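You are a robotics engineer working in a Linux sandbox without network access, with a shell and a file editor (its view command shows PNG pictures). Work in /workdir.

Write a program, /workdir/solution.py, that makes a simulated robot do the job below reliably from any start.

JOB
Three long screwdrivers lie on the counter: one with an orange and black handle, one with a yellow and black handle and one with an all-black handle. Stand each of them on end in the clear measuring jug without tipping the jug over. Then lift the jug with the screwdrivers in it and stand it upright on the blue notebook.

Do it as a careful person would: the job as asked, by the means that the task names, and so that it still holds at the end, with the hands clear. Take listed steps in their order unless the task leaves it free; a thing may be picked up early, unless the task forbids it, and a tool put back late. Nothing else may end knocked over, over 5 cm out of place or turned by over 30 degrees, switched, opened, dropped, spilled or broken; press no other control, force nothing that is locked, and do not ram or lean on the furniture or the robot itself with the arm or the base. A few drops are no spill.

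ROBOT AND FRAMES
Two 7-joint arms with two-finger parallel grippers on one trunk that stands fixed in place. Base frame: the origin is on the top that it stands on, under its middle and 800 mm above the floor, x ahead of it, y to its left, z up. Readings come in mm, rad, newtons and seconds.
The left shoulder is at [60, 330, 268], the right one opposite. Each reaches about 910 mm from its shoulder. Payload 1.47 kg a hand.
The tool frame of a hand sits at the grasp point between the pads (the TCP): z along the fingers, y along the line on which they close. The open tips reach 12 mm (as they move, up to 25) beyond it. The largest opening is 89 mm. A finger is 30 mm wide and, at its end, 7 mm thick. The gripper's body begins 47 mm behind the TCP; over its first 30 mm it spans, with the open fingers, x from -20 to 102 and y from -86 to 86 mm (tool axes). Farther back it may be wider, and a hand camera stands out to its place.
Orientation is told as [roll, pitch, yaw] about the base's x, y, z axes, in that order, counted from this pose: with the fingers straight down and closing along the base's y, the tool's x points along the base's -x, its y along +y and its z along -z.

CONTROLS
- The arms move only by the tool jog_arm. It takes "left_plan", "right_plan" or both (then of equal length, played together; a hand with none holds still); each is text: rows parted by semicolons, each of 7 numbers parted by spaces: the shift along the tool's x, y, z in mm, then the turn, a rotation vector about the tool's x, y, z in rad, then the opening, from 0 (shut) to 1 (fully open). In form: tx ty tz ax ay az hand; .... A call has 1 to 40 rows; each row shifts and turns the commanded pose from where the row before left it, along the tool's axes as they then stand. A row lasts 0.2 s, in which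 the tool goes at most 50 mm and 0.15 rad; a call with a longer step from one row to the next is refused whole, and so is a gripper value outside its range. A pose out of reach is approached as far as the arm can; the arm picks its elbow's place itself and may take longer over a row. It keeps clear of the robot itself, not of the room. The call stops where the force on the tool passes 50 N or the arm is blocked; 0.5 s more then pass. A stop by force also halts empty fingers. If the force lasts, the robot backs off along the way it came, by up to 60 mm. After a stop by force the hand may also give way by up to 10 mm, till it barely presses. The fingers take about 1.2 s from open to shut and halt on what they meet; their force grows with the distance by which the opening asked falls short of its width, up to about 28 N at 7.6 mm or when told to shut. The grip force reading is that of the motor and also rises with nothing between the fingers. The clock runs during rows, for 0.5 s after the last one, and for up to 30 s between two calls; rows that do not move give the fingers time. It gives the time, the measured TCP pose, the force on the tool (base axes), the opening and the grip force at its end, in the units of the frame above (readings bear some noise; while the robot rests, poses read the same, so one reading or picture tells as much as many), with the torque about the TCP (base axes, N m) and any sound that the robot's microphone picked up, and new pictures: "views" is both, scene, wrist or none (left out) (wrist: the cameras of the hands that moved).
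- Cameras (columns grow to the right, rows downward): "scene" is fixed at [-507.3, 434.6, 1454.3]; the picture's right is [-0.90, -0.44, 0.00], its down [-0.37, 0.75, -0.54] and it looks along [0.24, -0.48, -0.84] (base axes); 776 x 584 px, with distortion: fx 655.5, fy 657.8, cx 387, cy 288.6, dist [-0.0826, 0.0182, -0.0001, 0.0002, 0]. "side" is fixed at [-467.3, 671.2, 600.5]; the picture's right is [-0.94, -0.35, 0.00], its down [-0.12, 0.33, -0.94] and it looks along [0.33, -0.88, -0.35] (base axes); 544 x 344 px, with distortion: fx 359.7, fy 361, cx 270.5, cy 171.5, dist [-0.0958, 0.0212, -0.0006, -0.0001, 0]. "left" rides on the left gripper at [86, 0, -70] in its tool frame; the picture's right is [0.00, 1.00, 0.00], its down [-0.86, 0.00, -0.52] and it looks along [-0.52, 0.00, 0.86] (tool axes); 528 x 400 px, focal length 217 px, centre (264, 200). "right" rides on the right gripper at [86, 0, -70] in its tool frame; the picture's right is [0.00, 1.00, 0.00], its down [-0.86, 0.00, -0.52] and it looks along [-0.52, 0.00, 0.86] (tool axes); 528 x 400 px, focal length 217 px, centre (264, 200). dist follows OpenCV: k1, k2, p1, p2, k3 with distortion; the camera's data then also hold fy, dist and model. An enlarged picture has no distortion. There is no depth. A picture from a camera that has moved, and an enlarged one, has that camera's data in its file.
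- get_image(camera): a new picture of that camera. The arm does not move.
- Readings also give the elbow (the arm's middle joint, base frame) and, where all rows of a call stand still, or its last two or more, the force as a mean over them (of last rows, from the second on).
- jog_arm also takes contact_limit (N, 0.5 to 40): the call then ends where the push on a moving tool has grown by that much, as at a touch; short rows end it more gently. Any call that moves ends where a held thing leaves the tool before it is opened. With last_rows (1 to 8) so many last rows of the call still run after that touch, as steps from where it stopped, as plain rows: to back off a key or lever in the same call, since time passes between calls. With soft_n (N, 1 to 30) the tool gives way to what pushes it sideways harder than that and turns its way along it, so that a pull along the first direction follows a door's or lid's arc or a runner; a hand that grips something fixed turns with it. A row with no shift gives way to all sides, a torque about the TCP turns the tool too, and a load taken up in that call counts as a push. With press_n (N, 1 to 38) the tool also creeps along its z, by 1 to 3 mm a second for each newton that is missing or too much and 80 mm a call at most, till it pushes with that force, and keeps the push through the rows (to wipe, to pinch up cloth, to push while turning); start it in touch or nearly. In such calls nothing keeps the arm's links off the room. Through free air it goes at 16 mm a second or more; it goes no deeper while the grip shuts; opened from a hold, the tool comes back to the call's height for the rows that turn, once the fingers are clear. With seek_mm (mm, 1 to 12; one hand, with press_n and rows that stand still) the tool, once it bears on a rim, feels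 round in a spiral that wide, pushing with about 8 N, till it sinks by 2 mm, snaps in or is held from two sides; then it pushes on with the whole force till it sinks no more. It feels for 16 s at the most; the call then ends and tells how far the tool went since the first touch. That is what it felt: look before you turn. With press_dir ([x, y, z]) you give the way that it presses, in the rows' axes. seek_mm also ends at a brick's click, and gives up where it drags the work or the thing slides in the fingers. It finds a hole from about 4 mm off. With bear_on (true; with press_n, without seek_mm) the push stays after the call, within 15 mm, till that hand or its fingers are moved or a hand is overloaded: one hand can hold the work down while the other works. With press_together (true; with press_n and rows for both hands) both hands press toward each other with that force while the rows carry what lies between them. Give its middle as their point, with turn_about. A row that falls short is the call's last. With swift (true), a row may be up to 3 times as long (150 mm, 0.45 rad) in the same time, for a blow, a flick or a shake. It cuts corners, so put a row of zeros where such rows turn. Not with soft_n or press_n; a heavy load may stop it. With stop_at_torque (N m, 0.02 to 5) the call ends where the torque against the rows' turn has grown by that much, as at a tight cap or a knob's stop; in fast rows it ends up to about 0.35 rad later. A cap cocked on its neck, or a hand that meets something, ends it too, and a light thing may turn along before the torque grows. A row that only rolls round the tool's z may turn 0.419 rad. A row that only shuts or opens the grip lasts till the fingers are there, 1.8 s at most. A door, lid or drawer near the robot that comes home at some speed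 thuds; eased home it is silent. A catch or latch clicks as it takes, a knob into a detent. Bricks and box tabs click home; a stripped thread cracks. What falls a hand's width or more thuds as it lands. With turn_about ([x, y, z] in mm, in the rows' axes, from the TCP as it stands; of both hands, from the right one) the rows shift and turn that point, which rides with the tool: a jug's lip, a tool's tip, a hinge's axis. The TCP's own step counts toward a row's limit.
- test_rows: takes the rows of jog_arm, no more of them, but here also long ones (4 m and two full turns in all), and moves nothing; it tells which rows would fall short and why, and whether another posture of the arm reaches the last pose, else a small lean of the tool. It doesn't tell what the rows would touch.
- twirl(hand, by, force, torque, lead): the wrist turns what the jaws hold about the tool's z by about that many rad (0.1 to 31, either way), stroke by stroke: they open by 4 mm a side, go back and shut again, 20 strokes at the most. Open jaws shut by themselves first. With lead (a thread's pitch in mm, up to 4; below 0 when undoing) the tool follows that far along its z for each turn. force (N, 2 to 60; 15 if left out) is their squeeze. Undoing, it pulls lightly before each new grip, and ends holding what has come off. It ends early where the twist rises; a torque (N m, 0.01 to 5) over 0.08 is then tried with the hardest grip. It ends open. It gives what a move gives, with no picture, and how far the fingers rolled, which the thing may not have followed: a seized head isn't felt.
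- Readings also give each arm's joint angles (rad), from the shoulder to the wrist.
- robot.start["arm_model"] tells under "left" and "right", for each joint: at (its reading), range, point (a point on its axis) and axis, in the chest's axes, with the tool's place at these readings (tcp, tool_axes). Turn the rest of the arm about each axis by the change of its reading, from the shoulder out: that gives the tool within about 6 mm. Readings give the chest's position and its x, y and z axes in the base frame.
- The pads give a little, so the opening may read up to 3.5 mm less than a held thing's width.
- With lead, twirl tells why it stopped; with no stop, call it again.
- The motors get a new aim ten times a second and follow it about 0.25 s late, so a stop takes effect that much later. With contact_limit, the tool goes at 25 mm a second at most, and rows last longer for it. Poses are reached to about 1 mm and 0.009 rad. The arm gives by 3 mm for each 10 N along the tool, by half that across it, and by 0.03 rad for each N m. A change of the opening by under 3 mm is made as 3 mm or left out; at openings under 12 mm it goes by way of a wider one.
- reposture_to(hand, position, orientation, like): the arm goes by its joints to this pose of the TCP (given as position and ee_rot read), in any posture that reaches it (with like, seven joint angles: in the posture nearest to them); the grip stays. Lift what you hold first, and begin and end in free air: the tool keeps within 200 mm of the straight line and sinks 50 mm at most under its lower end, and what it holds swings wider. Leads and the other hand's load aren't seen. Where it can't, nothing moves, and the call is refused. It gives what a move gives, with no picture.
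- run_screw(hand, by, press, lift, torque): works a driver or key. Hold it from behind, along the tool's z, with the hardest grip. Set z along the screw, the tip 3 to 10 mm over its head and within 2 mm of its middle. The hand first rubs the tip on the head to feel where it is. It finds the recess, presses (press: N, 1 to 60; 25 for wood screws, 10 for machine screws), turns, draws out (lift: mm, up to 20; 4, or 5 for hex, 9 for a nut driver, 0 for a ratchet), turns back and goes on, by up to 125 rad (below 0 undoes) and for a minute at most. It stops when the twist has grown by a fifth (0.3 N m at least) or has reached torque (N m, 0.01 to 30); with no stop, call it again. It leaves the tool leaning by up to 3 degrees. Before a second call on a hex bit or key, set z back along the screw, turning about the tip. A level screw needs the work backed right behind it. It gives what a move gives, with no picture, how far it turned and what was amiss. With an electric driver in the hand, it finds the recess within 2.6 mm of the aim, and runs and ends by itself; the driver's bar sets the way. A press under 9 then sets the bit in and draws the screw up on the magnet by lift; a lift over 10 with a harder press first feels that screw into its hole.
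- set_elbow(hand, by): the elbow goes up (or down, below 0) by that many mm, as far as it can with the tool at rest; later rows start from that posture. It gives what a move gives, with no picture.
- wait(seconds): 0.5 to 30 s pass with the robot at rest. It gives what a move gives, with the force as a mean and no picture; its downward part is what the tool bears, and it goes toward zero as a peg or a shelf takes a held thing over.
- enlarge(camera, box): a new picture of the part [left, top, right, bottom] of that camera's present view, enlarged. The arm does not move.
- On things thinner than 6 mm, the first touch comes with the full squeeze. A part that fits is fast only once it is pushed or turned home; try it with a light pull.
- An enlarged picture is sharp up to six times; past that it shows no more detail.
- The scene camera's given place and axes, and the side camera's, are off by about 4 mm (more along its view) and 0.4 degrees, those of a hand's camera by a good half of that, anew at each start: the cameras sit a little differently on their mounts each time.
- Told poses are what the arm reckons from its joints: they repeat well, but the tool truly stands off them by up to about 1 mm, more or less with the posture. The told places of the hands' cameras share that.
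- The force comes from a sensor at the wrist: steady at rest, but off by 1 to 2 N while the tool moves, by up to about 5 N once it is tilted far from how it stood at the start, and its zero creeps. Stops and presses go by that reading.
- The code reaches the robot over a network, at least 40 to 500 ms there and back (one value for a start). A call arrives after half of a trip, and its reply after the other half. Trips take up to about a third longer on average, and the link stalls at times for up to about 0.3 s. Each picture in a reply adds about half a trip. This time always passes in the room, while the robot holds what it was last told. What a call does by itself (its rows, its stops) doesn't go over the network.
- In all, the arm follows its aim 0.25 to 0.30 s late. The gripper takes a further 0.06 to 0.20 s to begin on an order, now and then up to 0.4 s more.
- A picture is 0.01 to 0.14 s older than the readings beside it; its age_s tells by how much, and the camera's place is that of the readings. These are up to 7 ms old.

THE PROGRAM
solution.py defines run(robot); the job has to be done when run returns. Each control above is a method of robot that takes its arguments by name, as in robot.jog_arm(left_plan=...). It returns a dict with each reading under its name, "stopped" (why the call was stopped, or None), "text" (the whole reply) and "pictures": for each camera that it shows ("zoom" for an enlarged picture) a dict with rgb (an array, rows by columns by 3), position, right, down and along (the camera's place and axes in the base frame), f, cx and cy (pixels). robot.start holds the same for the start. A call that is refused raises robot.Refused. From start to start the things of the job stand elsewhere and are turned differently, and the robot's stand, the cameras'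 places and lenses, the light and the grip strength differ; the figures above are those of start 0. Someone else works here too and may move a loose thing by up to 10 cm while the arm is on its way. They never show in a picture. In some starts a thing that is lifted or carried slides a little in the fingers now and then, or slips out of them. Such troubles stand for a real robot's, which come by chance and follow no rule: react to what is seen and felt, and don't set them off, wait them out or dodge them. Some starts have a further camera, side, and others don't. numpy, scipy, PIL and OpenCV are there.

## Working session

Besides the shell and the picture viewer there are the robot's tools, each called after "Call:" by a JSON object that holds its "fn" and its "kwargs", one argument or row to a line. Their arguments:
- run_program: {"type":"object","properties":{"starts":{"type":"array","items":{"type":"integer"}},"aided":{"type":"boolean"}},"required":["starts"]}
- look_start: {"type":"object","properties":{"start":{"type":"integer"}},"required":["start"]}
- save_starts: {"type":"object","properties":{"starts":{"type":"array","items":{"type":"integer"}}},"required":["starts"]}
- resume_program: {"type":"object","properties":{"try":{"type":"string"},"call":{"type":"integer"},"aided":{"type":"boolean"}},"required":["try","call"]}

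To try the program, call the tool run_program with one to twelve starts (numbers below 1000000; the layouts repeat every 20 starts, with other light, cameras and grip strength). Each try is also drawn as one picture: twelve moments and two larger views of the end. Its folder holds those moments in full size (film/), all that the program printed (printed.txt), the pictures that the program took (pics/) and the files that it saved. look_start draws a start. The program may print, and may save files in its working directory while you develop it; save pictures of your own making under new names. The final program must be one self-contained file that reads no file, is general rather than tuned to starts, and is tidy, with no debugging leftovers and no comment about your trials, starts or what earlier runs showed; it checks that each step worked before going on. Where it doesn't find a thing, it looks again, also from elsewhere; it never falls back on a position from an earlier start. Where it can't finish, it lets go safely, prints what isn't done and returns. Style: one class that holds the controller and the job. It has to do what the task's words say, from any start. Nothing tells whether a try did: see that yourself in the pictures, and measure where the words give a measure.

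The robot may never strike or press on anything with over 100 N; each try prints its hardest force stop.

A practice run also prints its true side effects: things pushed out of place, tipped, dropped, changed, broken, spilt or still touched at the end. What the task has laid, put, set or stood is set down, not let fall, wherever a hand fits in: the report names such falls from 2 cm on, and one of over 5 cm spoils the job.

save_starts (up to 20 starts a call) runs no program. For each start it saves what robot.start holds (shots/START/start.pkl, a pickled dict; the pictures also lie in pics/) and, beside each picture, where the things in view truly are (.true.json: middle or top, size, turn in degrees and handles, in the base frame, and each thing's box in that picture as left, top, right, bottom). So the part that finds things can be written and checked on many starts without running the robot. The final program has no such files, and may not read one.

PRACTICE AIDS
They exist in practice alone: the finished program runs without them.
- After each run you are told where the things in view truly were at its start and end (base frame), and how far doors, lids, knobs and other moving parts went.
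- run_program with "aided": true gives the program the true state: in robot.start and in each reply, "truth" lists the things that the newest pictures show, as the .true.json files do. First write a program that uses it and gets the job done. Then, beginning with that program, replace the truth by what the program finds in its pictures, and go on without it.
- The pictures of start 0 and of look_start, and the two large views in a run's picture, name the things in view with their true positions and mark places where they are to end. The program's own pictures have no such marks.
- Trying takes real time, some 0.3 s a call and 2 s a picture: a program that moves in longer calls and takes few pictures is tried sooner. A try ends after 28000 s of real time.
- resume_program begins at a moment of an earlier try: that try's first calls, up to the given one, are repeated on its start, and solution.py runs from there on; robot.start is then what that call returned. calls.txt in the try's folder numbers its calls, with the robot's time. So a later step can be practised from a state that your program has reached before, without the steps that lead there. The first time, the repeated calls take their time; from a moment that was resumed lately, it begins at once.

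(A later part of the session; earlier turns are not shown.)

```bash
cd /workdir && wc -l src/*.py && cat src/1_head.py
```

```text
  189 src/1_head.py
  368 src/2_motion.py
  290 src/3_vision.py
  541 src/4_job.py
    4 src/5_tail.py
 1392 total
"""Stand three screwdrivers in the measuring jug, then stand the jug on the notebook.

Things are found by fitting their shapes to the pictures. Each screwdriver is taken near the butt, lowered
tip first until it touches the jug's floor, and left leaning on the rim. The jug is then pinched at a free
part of its wall and carried low. All moves are planned against a sphere model of the robot and a height
map of the counter. Lengths are in mm, angles in rad, and poses are 4 x 4 matrices in the base frame.
"""
import itertools

import cv2
import numpy as np
from scipy import ndimage, signal
from scipy.spatial.transform import Rotation

UP = np.array([0.0, 0.0, 1.0])
HANDS = ("left", "right")
NO_SPHERES = np.zeros((0, 4))

# The robot. Capsules are (end, end, radius); the arm's are given per link for the right arm at zero
# joint angles, from the shoulder. The left arm is its mirror image.
TOOL_AT_REST = np.diag([-1.0, 1.0, -1.0])
FULL_GAP = 89.0
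CAMERA_IN_TOOL = np.array([86.0, 0.0, -70.0])
JOINT_LEVERS = np.array([600.0, 600.0, 450.0, 500.0, 250.0, 300.0, 150.0])
LINK_CAPSULES = {
    0: [((0, 0, -232), (0, 0, -110), 48), ((-55, 0, -243), (-80, 0, -243), 24)],
    1: [((0, 0, -75), (0, 0, 0), 50), ((0, 30, 0), (0, 30, 0), 52)],
    2: [((0, 75, 0), (0, 80, 100), 50), ((0, 40, 108), (0, 0, 115), 50), ((0, 0, 150), (0, 0, 190), 48)],
    3: [((10, 0, 225), (20, 0, 260), 47), ((52, 0, 293), (52, 0, 293), 47)],
    4: [((52, -34, 293), (52, -68, 293), 47), ((32, -67, 316), (-25, -65, 385), 46),
        ((-25, -32, 392), (-25, 0, 400), 45), ((-25, 0, 440), (-25, 0, 480), 44)],
    5: [((-25, -15, 505), (-25, -58, 575), 40), ((-25, -60, 605), (-25, -62, 635), 40)],
    6: [((-25, 0, 635), (-101, 0, 630), 44), ((-101, 0, 660), (-101, 0, 720), 42)],
}
MAST_CAPSULES = [((0, 0, 25), (0, 0, 60), 50), ((-90, 0, 100), (50, 0, 100), 40), ((0, 0, 100), (-162, 0, 695), 26),
                 ((-162, 0, 695), (-164, 0, 860), 30)]
MAST_HEAD = np.array([(-164.0, 0.0, 840.0, 135.0)])
HAND_BODY = np.array([(0, -24, -72, 29), (0, 24, -72, 29), (0, 0, -70, 27), (0, -20, -100, 33), (0, 20, -100, 33),
                      (0, -14, -128, 35), (0, 14, -128, 35), (0, -45, -166, 13), (0, 45, -166, 13),
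                      (-45, 0, -92, 22), (-45, 0, -112, 22), (45, 0, -115, 10), (62, 0, -102, 10),
                      (86, 0, -84, 21)], float)
FINGER_SPHERES = 18
# Parts of one arm that must stay apart: (from this link outwards, from the links in this range, by this much).
SELF_MARGINS = ((4, 0, 2, 8.0), (6, 0, 2, 30.0), (5, 2, 3, 25.0), (6, 3, 4, 8.0), (7, 4, 6, 8.0))
ARM_MARGIN = 12.0
TRAVEL_MARGIN = 25.0

# The things. A screwdriver's pose is (butt, unit axis towards the tip); stations are counted from the butt.
DRIVERS = {
    "orange": {"length": 204.0, "shaft": 3.0, "end": 3.0, "station": 32.0},
    "yellow": {"length": 214.0, "shaft": 3.0, "end": 3.0, "station": 36.0},
    "black": {"length": 229.0, "shaft": 3.8, "end": 7.0, "station": 40.0},
}
HANDLE_PROFILE = ([0, 2, 6, 12, 55, 70, 83, 98, 104, 107], [4, 10, 14.5, 16.7, 16.3, 14.5, 12.5, 13.5, 12, 5])
HANDLE_SEAMS, HANDLE_SPHERES, LYING_HEIGHT = (17.5, 83.0), 7, 15.5
# The jug's pose is (x, y, direction of its handle, height of its foot).
JUG_HEIGHT, JUG_FLOOR, RIM_RADIUS, FOOT_RADIUS = 145.0, 3.0, 59.0, 49.0
JUG_CAPSULES = [((68, 0, 127), (88, 0, 125), 12), ((93, 0, 112), (93, 0, 42), 12),
                ((-56, -20, 141), (-68, 0, 141), 5), ((-56, 20, 141), (-68, 0, 141), 5)]
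NOTEBOOK_HALF, NOTEBOOK_TOP = np.array([77.5, 105.0]), 13.0

# The map of the room.
CELL, MAP_HALF, MAP_TOP, FLAT_CLUTTER = 10.0, 1100.0, 200.0, 20.0
END_WALL_GAP = 85.0

# Matches that count as seen.
SEEN_LYING, SEEN_STANDING, SEEN_HELD, SEEN_JUG, GLIMPSED_JUG, SEEN_NOTEBOOK = 0.42, 0.35, 0.6, 0.33, 0.25, 0.55

# The hand's openings, and how the job is done.
PICK_GAPS, RELEASE_GAP, PINCH_GAP = (62.0, 48.0), 60.0, 28.0
HOVER, CARRY_HEIGHT, PINCH_DEPTH = 85.0, 38.0, 10.0
MOST_SETBACKS = 9


def unit(vectors):
    vectors = np.asarray(vectors, float)
    return vectors / np.maximum(np.linalg.norm(vectors, axis=-1, keepdims=True), 1e-9)


def heading(angles):
    angles = np.asarray(angles, float)
    return np.stack([np.cos(angles), np.sin(angles), np.zeros_like(angles)], -1)


def bearing(vectors):
    return np.arctan2(vectors[..., 1], vectors[..., 0])


def angle_between(a, b):
    return np.abs((a - b + np.pi) % (2 * np.pi) - np.pi)


def lattice(*values):
    return np.array(list(itertools.product(*values)), float)


def ramp(values, zero, one):
    return np.clip((values - zero) / (one - zero), 0.0, 1.0)


def rim_radius(from_spout):
    return RIM_RADIUS + 11.8 * np.exp(-(from_spout / 0.3) ** 2)


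def make_pose(origin, z_axis, x_hint):
    """Poses with the given z axes and with x axes as near to the hints as can be."""
    origin, z_axis, x_hint = np.broadcast_arrays(origin, unit(z_axis), x_hint)
    y_axis = unit(np.cross(z_axis, x_hint))
    pose = np.zeros(origin.shape[:-1] + (4, 4))
    pose[..., :3, :] = np.stack([np.cross(y_axis, z_axis), y_axis, z_axis, origin], -1)
    pose[..., 3, 3] = 1.0
    return pose


def shifted(pose, shift):
    pose = np.array(pose)
    pose[..., :3, 3] += shift
    return pose


def placed(pose, spheres):
    """Spheres (x, y, z, radius), given in a pose's frame, in the frame that the pose is given in."""
    centres = spheres[:, :3] @ np.swapaxes(pose[..., :3, :3], -1, -2) + pose[..., None, :3, 3]
    return np.concatenate([centres, np.broadcast_to(spheres[:, 3:], centres.shape[:-1] + (1,))], -1)


def carried(pose, driver):
    """A screwdriver's butt and axis, given in a pose's frame, in the frame that the pose is given in."""
    return pose[:3, :3] @ driver[0] + pose[:3, 3], pose[:3, :3] @ driver[1]


def capsule_spheres(capsules):
    rows = []
    for start, end, radius in capsules:
        count = int(np.ceil(np.linalg.norm(np.subtract(end, start)) / (0.9 * radius + 3))) + 1
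        rows += [(*centre, radius) for centre in np.linspace(start, end, count)]
    return np.array(rows)


def sphere_gaps(spheres, others):
    """The distance from each sphere's surface to the nearest surface among the others."""
    spheres, others = spheres.astype(np.float32), others.astype(np.float32)
    a, b = spheres[..., :3], others[..., :3]
    squares = a @ (-2 * np.swapaxes(b, -1, -2)) + (a * a).sum(-1)[..., None] + (b * b).sum(-1)[..., None, :]
    return (np.sqrt(np.abs(squares)) - others[..., None, :, 3]).min(-1, initial=1e3) - spheres[..., 3]


def best_of(fits):
    return max(fits, key=lambda fit: fit[0])


def refine(score, guess, steps, rounds=6):
    """Climb from a guess to the nearest peak of a score that takes many parameter rows at once."""
    offsets = lattice(*[(0, -1, 1)] * len(guess)) * steps
    for _ in range(rounds):
        for _ in range(3):
            values = score(guess + offsets)
            guess = guess + offsets[values.argmax()]
            if values.argmax() == 0:
                break
        offsets = offsets * 0.55
    return values.max(), guess


class ScrewdriverJob:
    """The controller and the job. A step that fails raises RuntimeError and is tried anew by its caller."""

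    def __init__(self, robot):
        self.robot = robot
        self.readings = dict(robot.start)
        self.random = np.random.default_rng(0)
        self.arms = {hand: self.read_arm(hand) for hand in HANDS}
        self.opening = {hand: FULL_GAP for hand in HANDS}
        self.load = {hand: NO_SPHERES for hand in HANDS}
        self.lying, self.standing = {}, {}
        self.jug = self.notebook = self.held = None
        self.scene_error = np.zeros(2)
        self.setbacks = dict.fromkeys([*DRIVERS, "jug"], 0)
        self.variety = 0.0
        self.finished = False
        scene = robot.start["pictures"]["scene"]
        self.focus = scene["position"] - scene["along"] * scene["position"][2] / scene["along"][2]
        ticks = np.arange(-MAP_HALF, MAP_HALF + 1, CELL)
        self.cells = lattice(ticks, ticks, [0]).reshape(len(ticks), len(ticks), 3)
        self.heights = np.full(self.cells.shape[:2], MAP_TOP)
        self.counter = np.zeros(self.cells.shape[:2], bool)
        self.extent = self.clutter_distance = None
        self.walls = []
```

```bash
cd /workdir && cat src/2_motion.py
```

```text
    # ------------------------------------------------------------------ readings and kinematics

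    def call(self, control, **arguments):
        reply = getattr(self.robot, control)(**arguments)
        self.readings.update(reply)
        return reply

    def joints(self, hand):
        return np.array(self.readings[hand + "_joint angles"], float)

    def gap(self, hand):
        return self.readings[hand + "_finger_gap"]

    def pose(self, hand):
        pose = np.eye(4)
        pose[:3, :3] = Rotation.from_euler("xyz", self.readings[hand + "_ee_rot"]).as_matrix() @ TOOL_AT_REST
        pose[:3, 3] = self.readings[hand + "_position"]
        return pose

    def borne_weight(self, hand):
        return -self.call("wait", seconds=0.6)[hand + "_wrist_force"][2]

    def read_arm(self, hand):
        """The arm's joint screws, limits and link spheres, all in the base frame at the model's readings."""
        model = self.robot.start["arm_model"][hand]
        axes, points = unit(model["axis"]), np.array(model["point"]) + self.robot.start["chest position"]
        twists = np.zeros((7, 4, 4))
        twists[:, :3, :3] = np.cross(np.eye(3), axes[:, None])
        twists[:, :3, 3] = np.cross(points, axes)
        tool = make_pose(np.add(model["tcp"], self.robot.start["chest position"]), model["tool_axes"][2],
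                         model["tool_axes"][0])
        limits = np.array(model["range"]) + [0.1, -0.1]
        limits[3, 0] = 0.6
        arm = {"axes": axes, "points": points, "twists": twists, "tool": tool, "at": np.array(model["at"]),
               "limits": limits, "shoulder": points[0]}
        upright = self.link_frames(arm, np.zeros(7))
        arm["links"] = [placed(np.linalg.inv(upright[link]),
                               capsule_spheres(capsules) * [1, np.sign(axes[0, 2]), 1, 1] + [*points[0], 0])
                        for link, capsules in LINK_CAPSULES.items()]
        arm["first"] = np.cumsum([0] + [len(spheres) for spheres in arm["links"]])
        return arm

    @staticmethod
    def link_frames(arm, joints):
        """How each of the seven links has moved, and as an eighth frame the tool's pose."""
        turn = (joints - arm["at"])[..., None, None]
        steps = np.eye(4) + np.sin(turn) * arm["twists"] + (1 - np.cos(turn)) * (arm["twists"] @ arm["twists"])
        frames = [np.broadcast_to(np.eye(4), joints.shape[:-1] + (4, 4))]
        for joint in range(7):
            frames.append(frames[-1] @ steps[..., joint, :, :])
        frames[7] = frames[7] @ arm["tool"]
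        return np.stack(frames, -3)

    def tool_pose(self, hand, joints):
        return self.link_frames(self.arms[hand], joints)[..., 7, :, :]

    def jacobian(self, hand, joints):
        """The tool's poses and Jacobians, with shifts counted in units of 300 mm."""
        arm = self.arms[hand]
        frames = self.link_frames(arm, joints)
        axes = (frames[:, :7, :3, :3] @ arm["axes"][..., None])[..., 0]
        points = (frames[:, :7, :3, :3] @ arm["points"][..., None])[..., 0] + frames[:, :7, :3, 3]
        shifts = np.cross(axes, frames[:, 7:, :3, 3] - points) / 300
        return frames[:, 7], np.concatenate([shifts, axes], -1).swapaxes(1, 2)

    def solve(self, hand, goals, seeds, rounds):
        """Joint angles near the seeds that reach the goal poses, and which of them do."""
        low, high = self.arms[hand]["limits"].T
        joints, errors = np.array(seeds), np.ones(len(seeds))
        active = np.arange(len(seeds))
        for _ in range(rounds):
            poses, jacobians = self.jacobian(hand, joints[active])
            turns = Rotation.from_matrix(goals[active, :3, :3] @ poses[:, :3, :3].swapaxes(1, 2)).as_rotvec()
            error = np.concatenate([(goals[active, :3, 3] - poses[:, :3, 3]) / 300, turns], -1)
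            errors[active] = np.linalg.norm(error, axis=1)
            going = errors[active] > 1e-3
            active, error, jacobians = active[going], error[going], jacobians[going]
            if not len(active):
                break
            damping = (1e-3 + 0.03 * errors[active, None, None]) * np.eye(6)
            step = jacobians.swapaxes(1, 2) @ np.linalg.solve(jacobians @ jacobians.swapaxes(1, 2) + damping,
                                                              error[..., None])
            joints[active] = np.clip(joints[active] + np.clip(step[..., 0], -0.5, 0.5), low, high)
        return joints, errors < 4e-3

    # ------------------------------------------------------------------ shapes and clearances

    @staticmethod
    def hand_spheres(gap):
        """The hand in the tool's frame; the fingers come first."""
        half, reach = gap / 2, 25 - 13 * (min(gap, FULL_GAP) / FULL_GAP) ** 2.7
        finger = [(x, half + 3.5, reach - 4, 4) for x in (-11.5, 0, 11.5)]
        finger += [(x, half + 6, reach - back, 7) for x in (-8.5, 8.5) for back in (15, 30)]
        finger += [(x, half + 10, reach - 46, 10) for x in (-6, 6)]
        knuckle = [(0, half + 25, reach - 61, 12), (0, 42 + 0.39 * gap, reach - 69 - 0.14 * gap, 12)]
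        parts = [np.array(part) * [1, side, 1, 1] for part in (finger, knuckle) for side in (-1, 1)]
        return np.vstack(parts + [HAND_BODY])

    @staticmethod
    def driver_spheres(name, driver):
        size = DRIVERS[name]
        handle, shaft = np.linspace(15, 96, HANDLE_SPHERES), np.linspace(112, size["length"] - size["end"], 14)
        radii = np.r_[np.interp(handle, *HANDLE_PROFILE) + 0.5, np.full(14, size["shaft"] + 1)]
        radii[-3:] = size["end"] + 1
        return np.c_[driver[0] + np.r_[handle, shaft][:, None] * driver[1], radii]

    @staticmethod
    def jug_pose(jug):
        return make_pose([jug[0], jug[1], jug[3]], UP, heading(jug[2]))

    def jug_spheres(self):
        """The jug and what stands in it, as a load."""
        rings = [np.c_[heading(np.arange(12) * np.pi / 6) * (radius - 15) + height * UP, np.full(12, 17.0)]
                 for radius, height in ((FOOT_RADIUS, 17), (54, 70), (RIM_RADIUS, 130))]
        body = placed(self.jug_pose(self.jug), np.vstack(rings + [capsule_spheres(JUG_CAPSULES)]))
        return np.vstack([body] + [self.driver_spheres(*item) for item in self.standing.items()])

    def arm_spheres(self, hand, joints, tool_spheres):
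        arm = self.arms[hand]
        frames = self.link_frames(arm, joints)
        return np.concatenate([placed(frames[..., link, :, :], spheres)
                               for link, spheres in enumerate(arm["links"] + [tool_spheres])], -2)

    def present_spheres(self, hand):
        return self.arm_spheres(hand, self.joints(hand), self.tool_spheres(hand))

    def room_gaps(self, hand, spheres, without=(), low=False):
        """Each sphere's clearance from all but this arm. With low, the counter's top is left out."""
        other = HANDS[hand == "left"]
        solids = [capsule_spheres(MAST_CAPSULES), MAST_HEAD, self.present_spheres(other)]
        solids += [self.driver_spheres(name, driver) for name, driver in self.lying.items() if name not in without]
        centres, radii = spheres[..., :3], spheres[..., 3]
        distance = np.full(radii.shape, 1e3)
        if self.jug is not None and "jug" not in without:
            solids += [placed(self.jug_pose(self.jug), capsule_spheres(JUG_CAPSULES))]
            solids += [self.driver_spheres(*item) for item in self.standing.items()]
            height = centres[..., 2] - self.jug[3]
            level = np.clip(height, 0, JUG_HEIGHT)
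            wall = FOOT_RADIUS + (RIM_RADIUS - FOOT_RADIUS) * level / JUG_HEIGHT
            distance = np.hypot(np.linalg.norm(centres[..., :2] - self.jug[:2], axis=-1) - wall, height - level) - 1.5
        for normal, offset in self.walls:
            distance = np.minimum(distance, offset - centres @ normal)
        if not low:
            distance = np.minimum(distance, centres[..., 2] - FLAT_CLUTTER / 2)
        index = np.moveaxis((centres + [MAP_HALF, MAP_HALF, 0]) / CELL, -1, 0)
        distance = np.minimum(distance, ndimage.map_coordinates(self.clutter_distance, index, order=1, cval=1e3))
        solids, flat = np.vstack(solids), centres.reshape(-1, 3)
        near = (np.abs(solids[:, :3] - np.clip(solids[:, :3], flat.min(0), flat.max(0))) < 150).all(1)
        return np.minimum(distance - radii, sphere_gaps(spheres, solids[near]))

    def tool_clearance(self, hand, poses, tool_spheres, without=(), low=False):
        """The clearance of the hand and its load. With low, the fingers and the load may near the counter."""
        spheres = placed(poses, tool_spheres)
        gaps = self.room_gaps(hand, spheres, without, low).min(-1)
        if low:
            body = spheres[..., FINGER_SPHERES:len(self.hand_spheres(0)), :]
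            gaps = np.minimum(gaps, (body[..., 2] - body[..., 3]).min(-1) - FLAT_CLUTTER / 2)
        return gaps

    def arm_clearance(self, hand, joints, tool_spheres):
        """The links' clearance from the room, and the clearance of the whole arm from itself."""
        first = self.arms[hand]["first"]
        spheres = self.arm_spheres(hand, joints, tool_spheres)
        room = self.room_gaps(hand, spheres[..., first[2]:first[7], :]).min(-1) - ARM_MARGIN
        own = [sphere_gaps(spheres[..., first[outer]:, :], spheres[..., first[low]:first[high], :]).min(-1) - margin
               for outer, low, high, margin in SELF_MARGINS]
        return room, np.min(own, 0)

    def tool_spheres(self, hand):
        return np.vstack([self.hand_spheres(self.gap(hand)), self.load[hand]])

    # ------------------------------------------------------------------ planning

    def follow(self, hand, legs, starts, tool_spheres):
        """The cost of following each leg (a run of poses) from a posture; infinite where the arm cannot."""
        low, high = self.arms[hand]["limits"].T
        costs, joints = np.zeros(len(legs)), np.array(starts)
        alive = np.arange(len(legs))
        for step in range(legs.shape[1]):
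            solved, reached = self.solve(hand, legs[alive, step], joints[alive], 12)
            reached &= np.abs(solved - joints[alive]).max(1) < 0.7
            costs[alive[~reached]] = np.inf
            alive, solved = alive[reached], solved[reached]
            if not len(alive):
                break
            room, own = self.arm_clearance(hand, solved, tool_spheres)
            slack = np.minimum(solved - low, high - solved).min(1)
            agility = np.linalg.svd(self.jacobian(hand, solved)[1], compute_uv=False)[:, -1]
            cost = 2 * (ramp(room, 50, 0) ** 2 + ramp(slack, 0.25, 0) + ramp(agility, 0.2, 0.05)) + ramp(own, 20, 0)
            costs[alive] = np.maximum(costs[alive], np.where(np.minimum(room, own) > 0, cost, np.inf))
            joints[alive] = solved
            alive = alive[np.isfinite(costs[alive])]
            if not len(alive):
                break
        return costs

    def postures(self, hand, legs, tool_spheres, tries=14, travel=0.35):
        """For each leg the best posture to begin it in, with its cost including the way there."""
        arm, present = self.arms[hand], self.joints(hand)
        goals = np.repeat(legs, tries, 0)
        seeds = self.random.uniform([-3, -1.2, -3, 1.2, -2, 0.3, -3], [3, 1.2, 3, 2.8, 2, 2.2, 3], (len(goals), 7))
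        outward = bearing(goals[:, 0, :3, 3] - arm["shoulder"]) * np.sign(arm["axes"][0, 2])
        seeds[:, 2] = (outward - seeds[:, 0] + np.pi) % (2 * np.pi) - np.pi
        seeds[::tries] = present
        seeds[1::tries, :6] = present[:6]
        joints, reached = self.solve(hand, goals[:, 0], np.clip(seeds, *arm["limits"].T), 35)
        costs = np.full(len(goals), np.inf)
        if reached.any():
            costs[reached] = self.follow(hand, goals[reached], joints[reached], tool_spheres)
        elbow = placed(self.link_frames(arm, joints)[:, 3], np.c_[arm["points"][3:4], [0]])[:, 0, 2]
        costs += travel * np.linalg.norm((joints - present) * JOINT_LEVERS, axis=1) / 400 + ramp(elbow, 480, 250)
        best = costs.reshape(-1, tries).argmin(1) + np.arange(len(legs)) * tries
        return joints[best], costs[best]

    def ranked(self, hand, legs, costs, tool_spheres, batches=10, travel=0.35):
        """The reachable ones among the cheapest legs, best first, as (cost, index, posture)."""
        costs = costs + self.variety * self.random.random(len(costs))
        order, found = np.argsort(costs)[:min(batches * 40, np.isfinite(costs).sum())], []
        for first in range(0, len(order), 40):
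            batch = order[first:first + 40]
            if len(found) > 3 and found[0][0] < costs[batch[0]] + 1.2:
                break
            joints, extra = self.postures(hand, legs[batch], tool_spheres, travel=travel)
            found += [item for item in zip(costs[batch] + extra, batch, joints) if np.isfinite(item[0])]
            found.sort(key=lambda item: item[0])
        return found

    @staticmethod
    def between(start, end):
        return np.linspace(start, end, int(np.linalg.norm((end - start) * JOINT_LEVERS) / 20) + 2)

    def route(self, hand, goal):
        """Postures that lead clear of everything to the goal (two random trees that meet), or None."""
        start, spheres = self.joints(hand), self.tool_spheres(hand)

        def margins(joints):
            poses = self.tool_pose(hand, joints)
            room, own = self.arm_clearance(hand, joints, spheres)
            return np.stack([self.tool_clearance(hand, poses, spheres), room, own], -1)

        ends = np.array([start, goal])
        wanted = np.array([TRAVEL_MARGIN, 10.0, 0.0])
        shortfall = np.maximum(wanted + 3 - margins(ends), 0)

        def clear_part(a, b):
            joints = self.between(a, b)
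            nearness = ramp(np.linalg.norm((joints[:, None] - ends) * JOINT_LEVERS, axis=-1), 350, 100)
            blocked = (margins(joints) < wanted - (nearness[..., None] * shortfall).max(1)).any(1)
            return joints[:blocked.argmax()] if blocked.any() else joints

        def is_clear(a, b):
            return len(clear_part(a, b)) == len(self.between(a, b))

        def grow(tree, target):
            nearest = min(tree, key=lambda path: np.linalg.norm((path[-1] - target) * JOINT_LEVERS))
            part = clear_part(nearest[-1], target)
            arrived = len(part) > 0 and np.allclose(part[-1], target)
            if arrived or len(part) > 5:
                tree.append(nearest + [part[-1 if arrived else -3]])
                return tree[-1], arrived
            return None, False

        if is_clear(start, goal):
            return [goal]
        trees, paths = ([[start]], [[goal]]), []
        for attempt in range(400):
            sample = start + (goal - start) * self.random.random() + self.random.normal(0, 0.25 + attempt / 150, 7)
            grown, _ = grow(trees[attempt % 2], np.clip(sample, *self.arms[hand]["limits"].T))
            if grown:
                met, arrived = grow(trees[1 - attempt % 2], grown[-1])
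                if arrived:
                    paths.append(met + grown[-2::-1] if attempt % 2 else grown + met[-2::-1])
            if len(paths) >= 4 or (paths and attempt > 100):
                break
        if not paths:
            return None
        path = min(paths, key=lambda path: np.linalg.norm(np.diff(path, axis=0) * JOINT_LEVERS, axis=1).sum())
        path = [point for a, b in zip(path, path[1:]) for point in np.linspace(a, b, 4)[1:]]
        corners = [start]
        while path:
            skip = next((k for k in range(len(path) - 1, 0, -1) if is_clear(corners[-1], path[k])), 0)
            corners.append(path[skip])
            path = path[skip + 1:]
        return corners[1:]

    # ------------------------------------------------------------------ moving

    def stride(self, hand, corner):
        """The farthest posture towards a corner to which the tool's way is nearly straight."""
        start = self.joints(hand)
        for share in (1.0, 0.5, 0.33, 0.25, 0.15):
            end = start + share * (corner - start)
            way = self.tool_pose(hand, np.linspace(start, end, 9))[:, :3, 3]
            bow = np.linalg.norm(way - np.linspace(way[0], way[-1], 9), axis=1).max()
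            if bow < 100 and way[:, 2].min() > min(way[0, 2], way[-1, 2]) - 30 and np.abs(end - start).max() < 2.2:
                break
        return end, share == 1.0

    def travel(self, hand, goal):
        """Go by the joints to a posture. Returns False if there is no way there."""
        for _ in range(4):
            corners = self.route(hand, goal)
            if corners is None:
                return False
            while corners:
                target, at_corner = self.stride(hand, corners[0])
                pose = self.tool_pose(hand, target)
                angles = Rotation.from_matrix(pose[:3, :3] @ TOOL_AT_REST).as_euler("xyz")
                try:
                    reply = self.call("reposture_to", hand=hand, position=pose[:3, 3].tolist(),
                                      orientation=angles.tolist(), like=target.tolist())
                except self.robot.Refused:
                    return False
                if reply["stopped"]:
                    raise RuntimeError(reply["stopped"])
                corners = corners[at_corner:]
                if corners and np.abs(self.joints(hand) - target).max() > 0.25:
                    break
            if not corners:
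                return True
        return False

    def travel_to_best(self, hand, options):
        """Go to the first of the ranked options that there is a way to, and return its index."""
        for _, index, posture in options[:6]:
            if self.travel(hand, posture):
                return index
        raise RuntimeError(f"the {hand} arm finds no way")

    def glide(self, hand, poses, step=25.0, touch=None):
        """Move the tool along straight lines through the poses, or until a touch. Returns whether it arrived."""
        rows, present = [], self.pose(hand)
        for pose in poses:
            shift = pose[:3, 3] - present[:3, 3]
            turn = Rotation.from_matrix(present[:3, :3].T @ pose[:3, :3]).as_rotvec()
            count = int(max(np.linalg.norm(shift), np.linalg.norm(turn) * 250) / step) + 1
            for row in range(count):
                axes = present[:3, :3] @ Rotation.from_rotvec(turn * row / count).as_matrix()
                rows.append([*(shift @ axes / count), *(turn / count), self.opening[hand] / FULL_GAP])
            present = pose
        stopped = self.play(hand, rows, **({"contact_limit": touch} if touch else {}))
        return not stopped and np.linalg.norm(self.pose(hand)[:3, 3] - present[:3, 3]) < 5

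    def lower(self, hand, depth, touch):
        """Lower the hand, at most by a depth, until its load rests on something. Returns whether it does."""
        goal, weight = shifted(self.pose(hand), -depth * UP), self.borne_weight(hand)
        for _ in range(5):
            height = self.pose(hand)[2, 3]
            if self.glide(hand, [goal], step=1.8, touch=touch):
                return False
            if height - self.pose(hand)[2, 3] < 2 or self.borne_weight(hand) < weight - 0.7:
                break
        return True

    def play(self, hand, rows, **options):
        for first in range(0, len(rows), 40):
            plan = "; ".join(" ".join(f"{value:.4f}" for value in row) for row in rows[first:first + 40])
            stopped = self.call("jog_arm", **{hand + "_plan": plan}, **options)["stopped"]
            if stopped:
                return stopped
        return None

    def set_opening(self, hand, gap):
        if gap != self.opening[hand]:
            self.opening[hand] = gap
            self.play(hand, [[0, 0, 0, 0, 0, 0, gap / FULL_GAP]])
```

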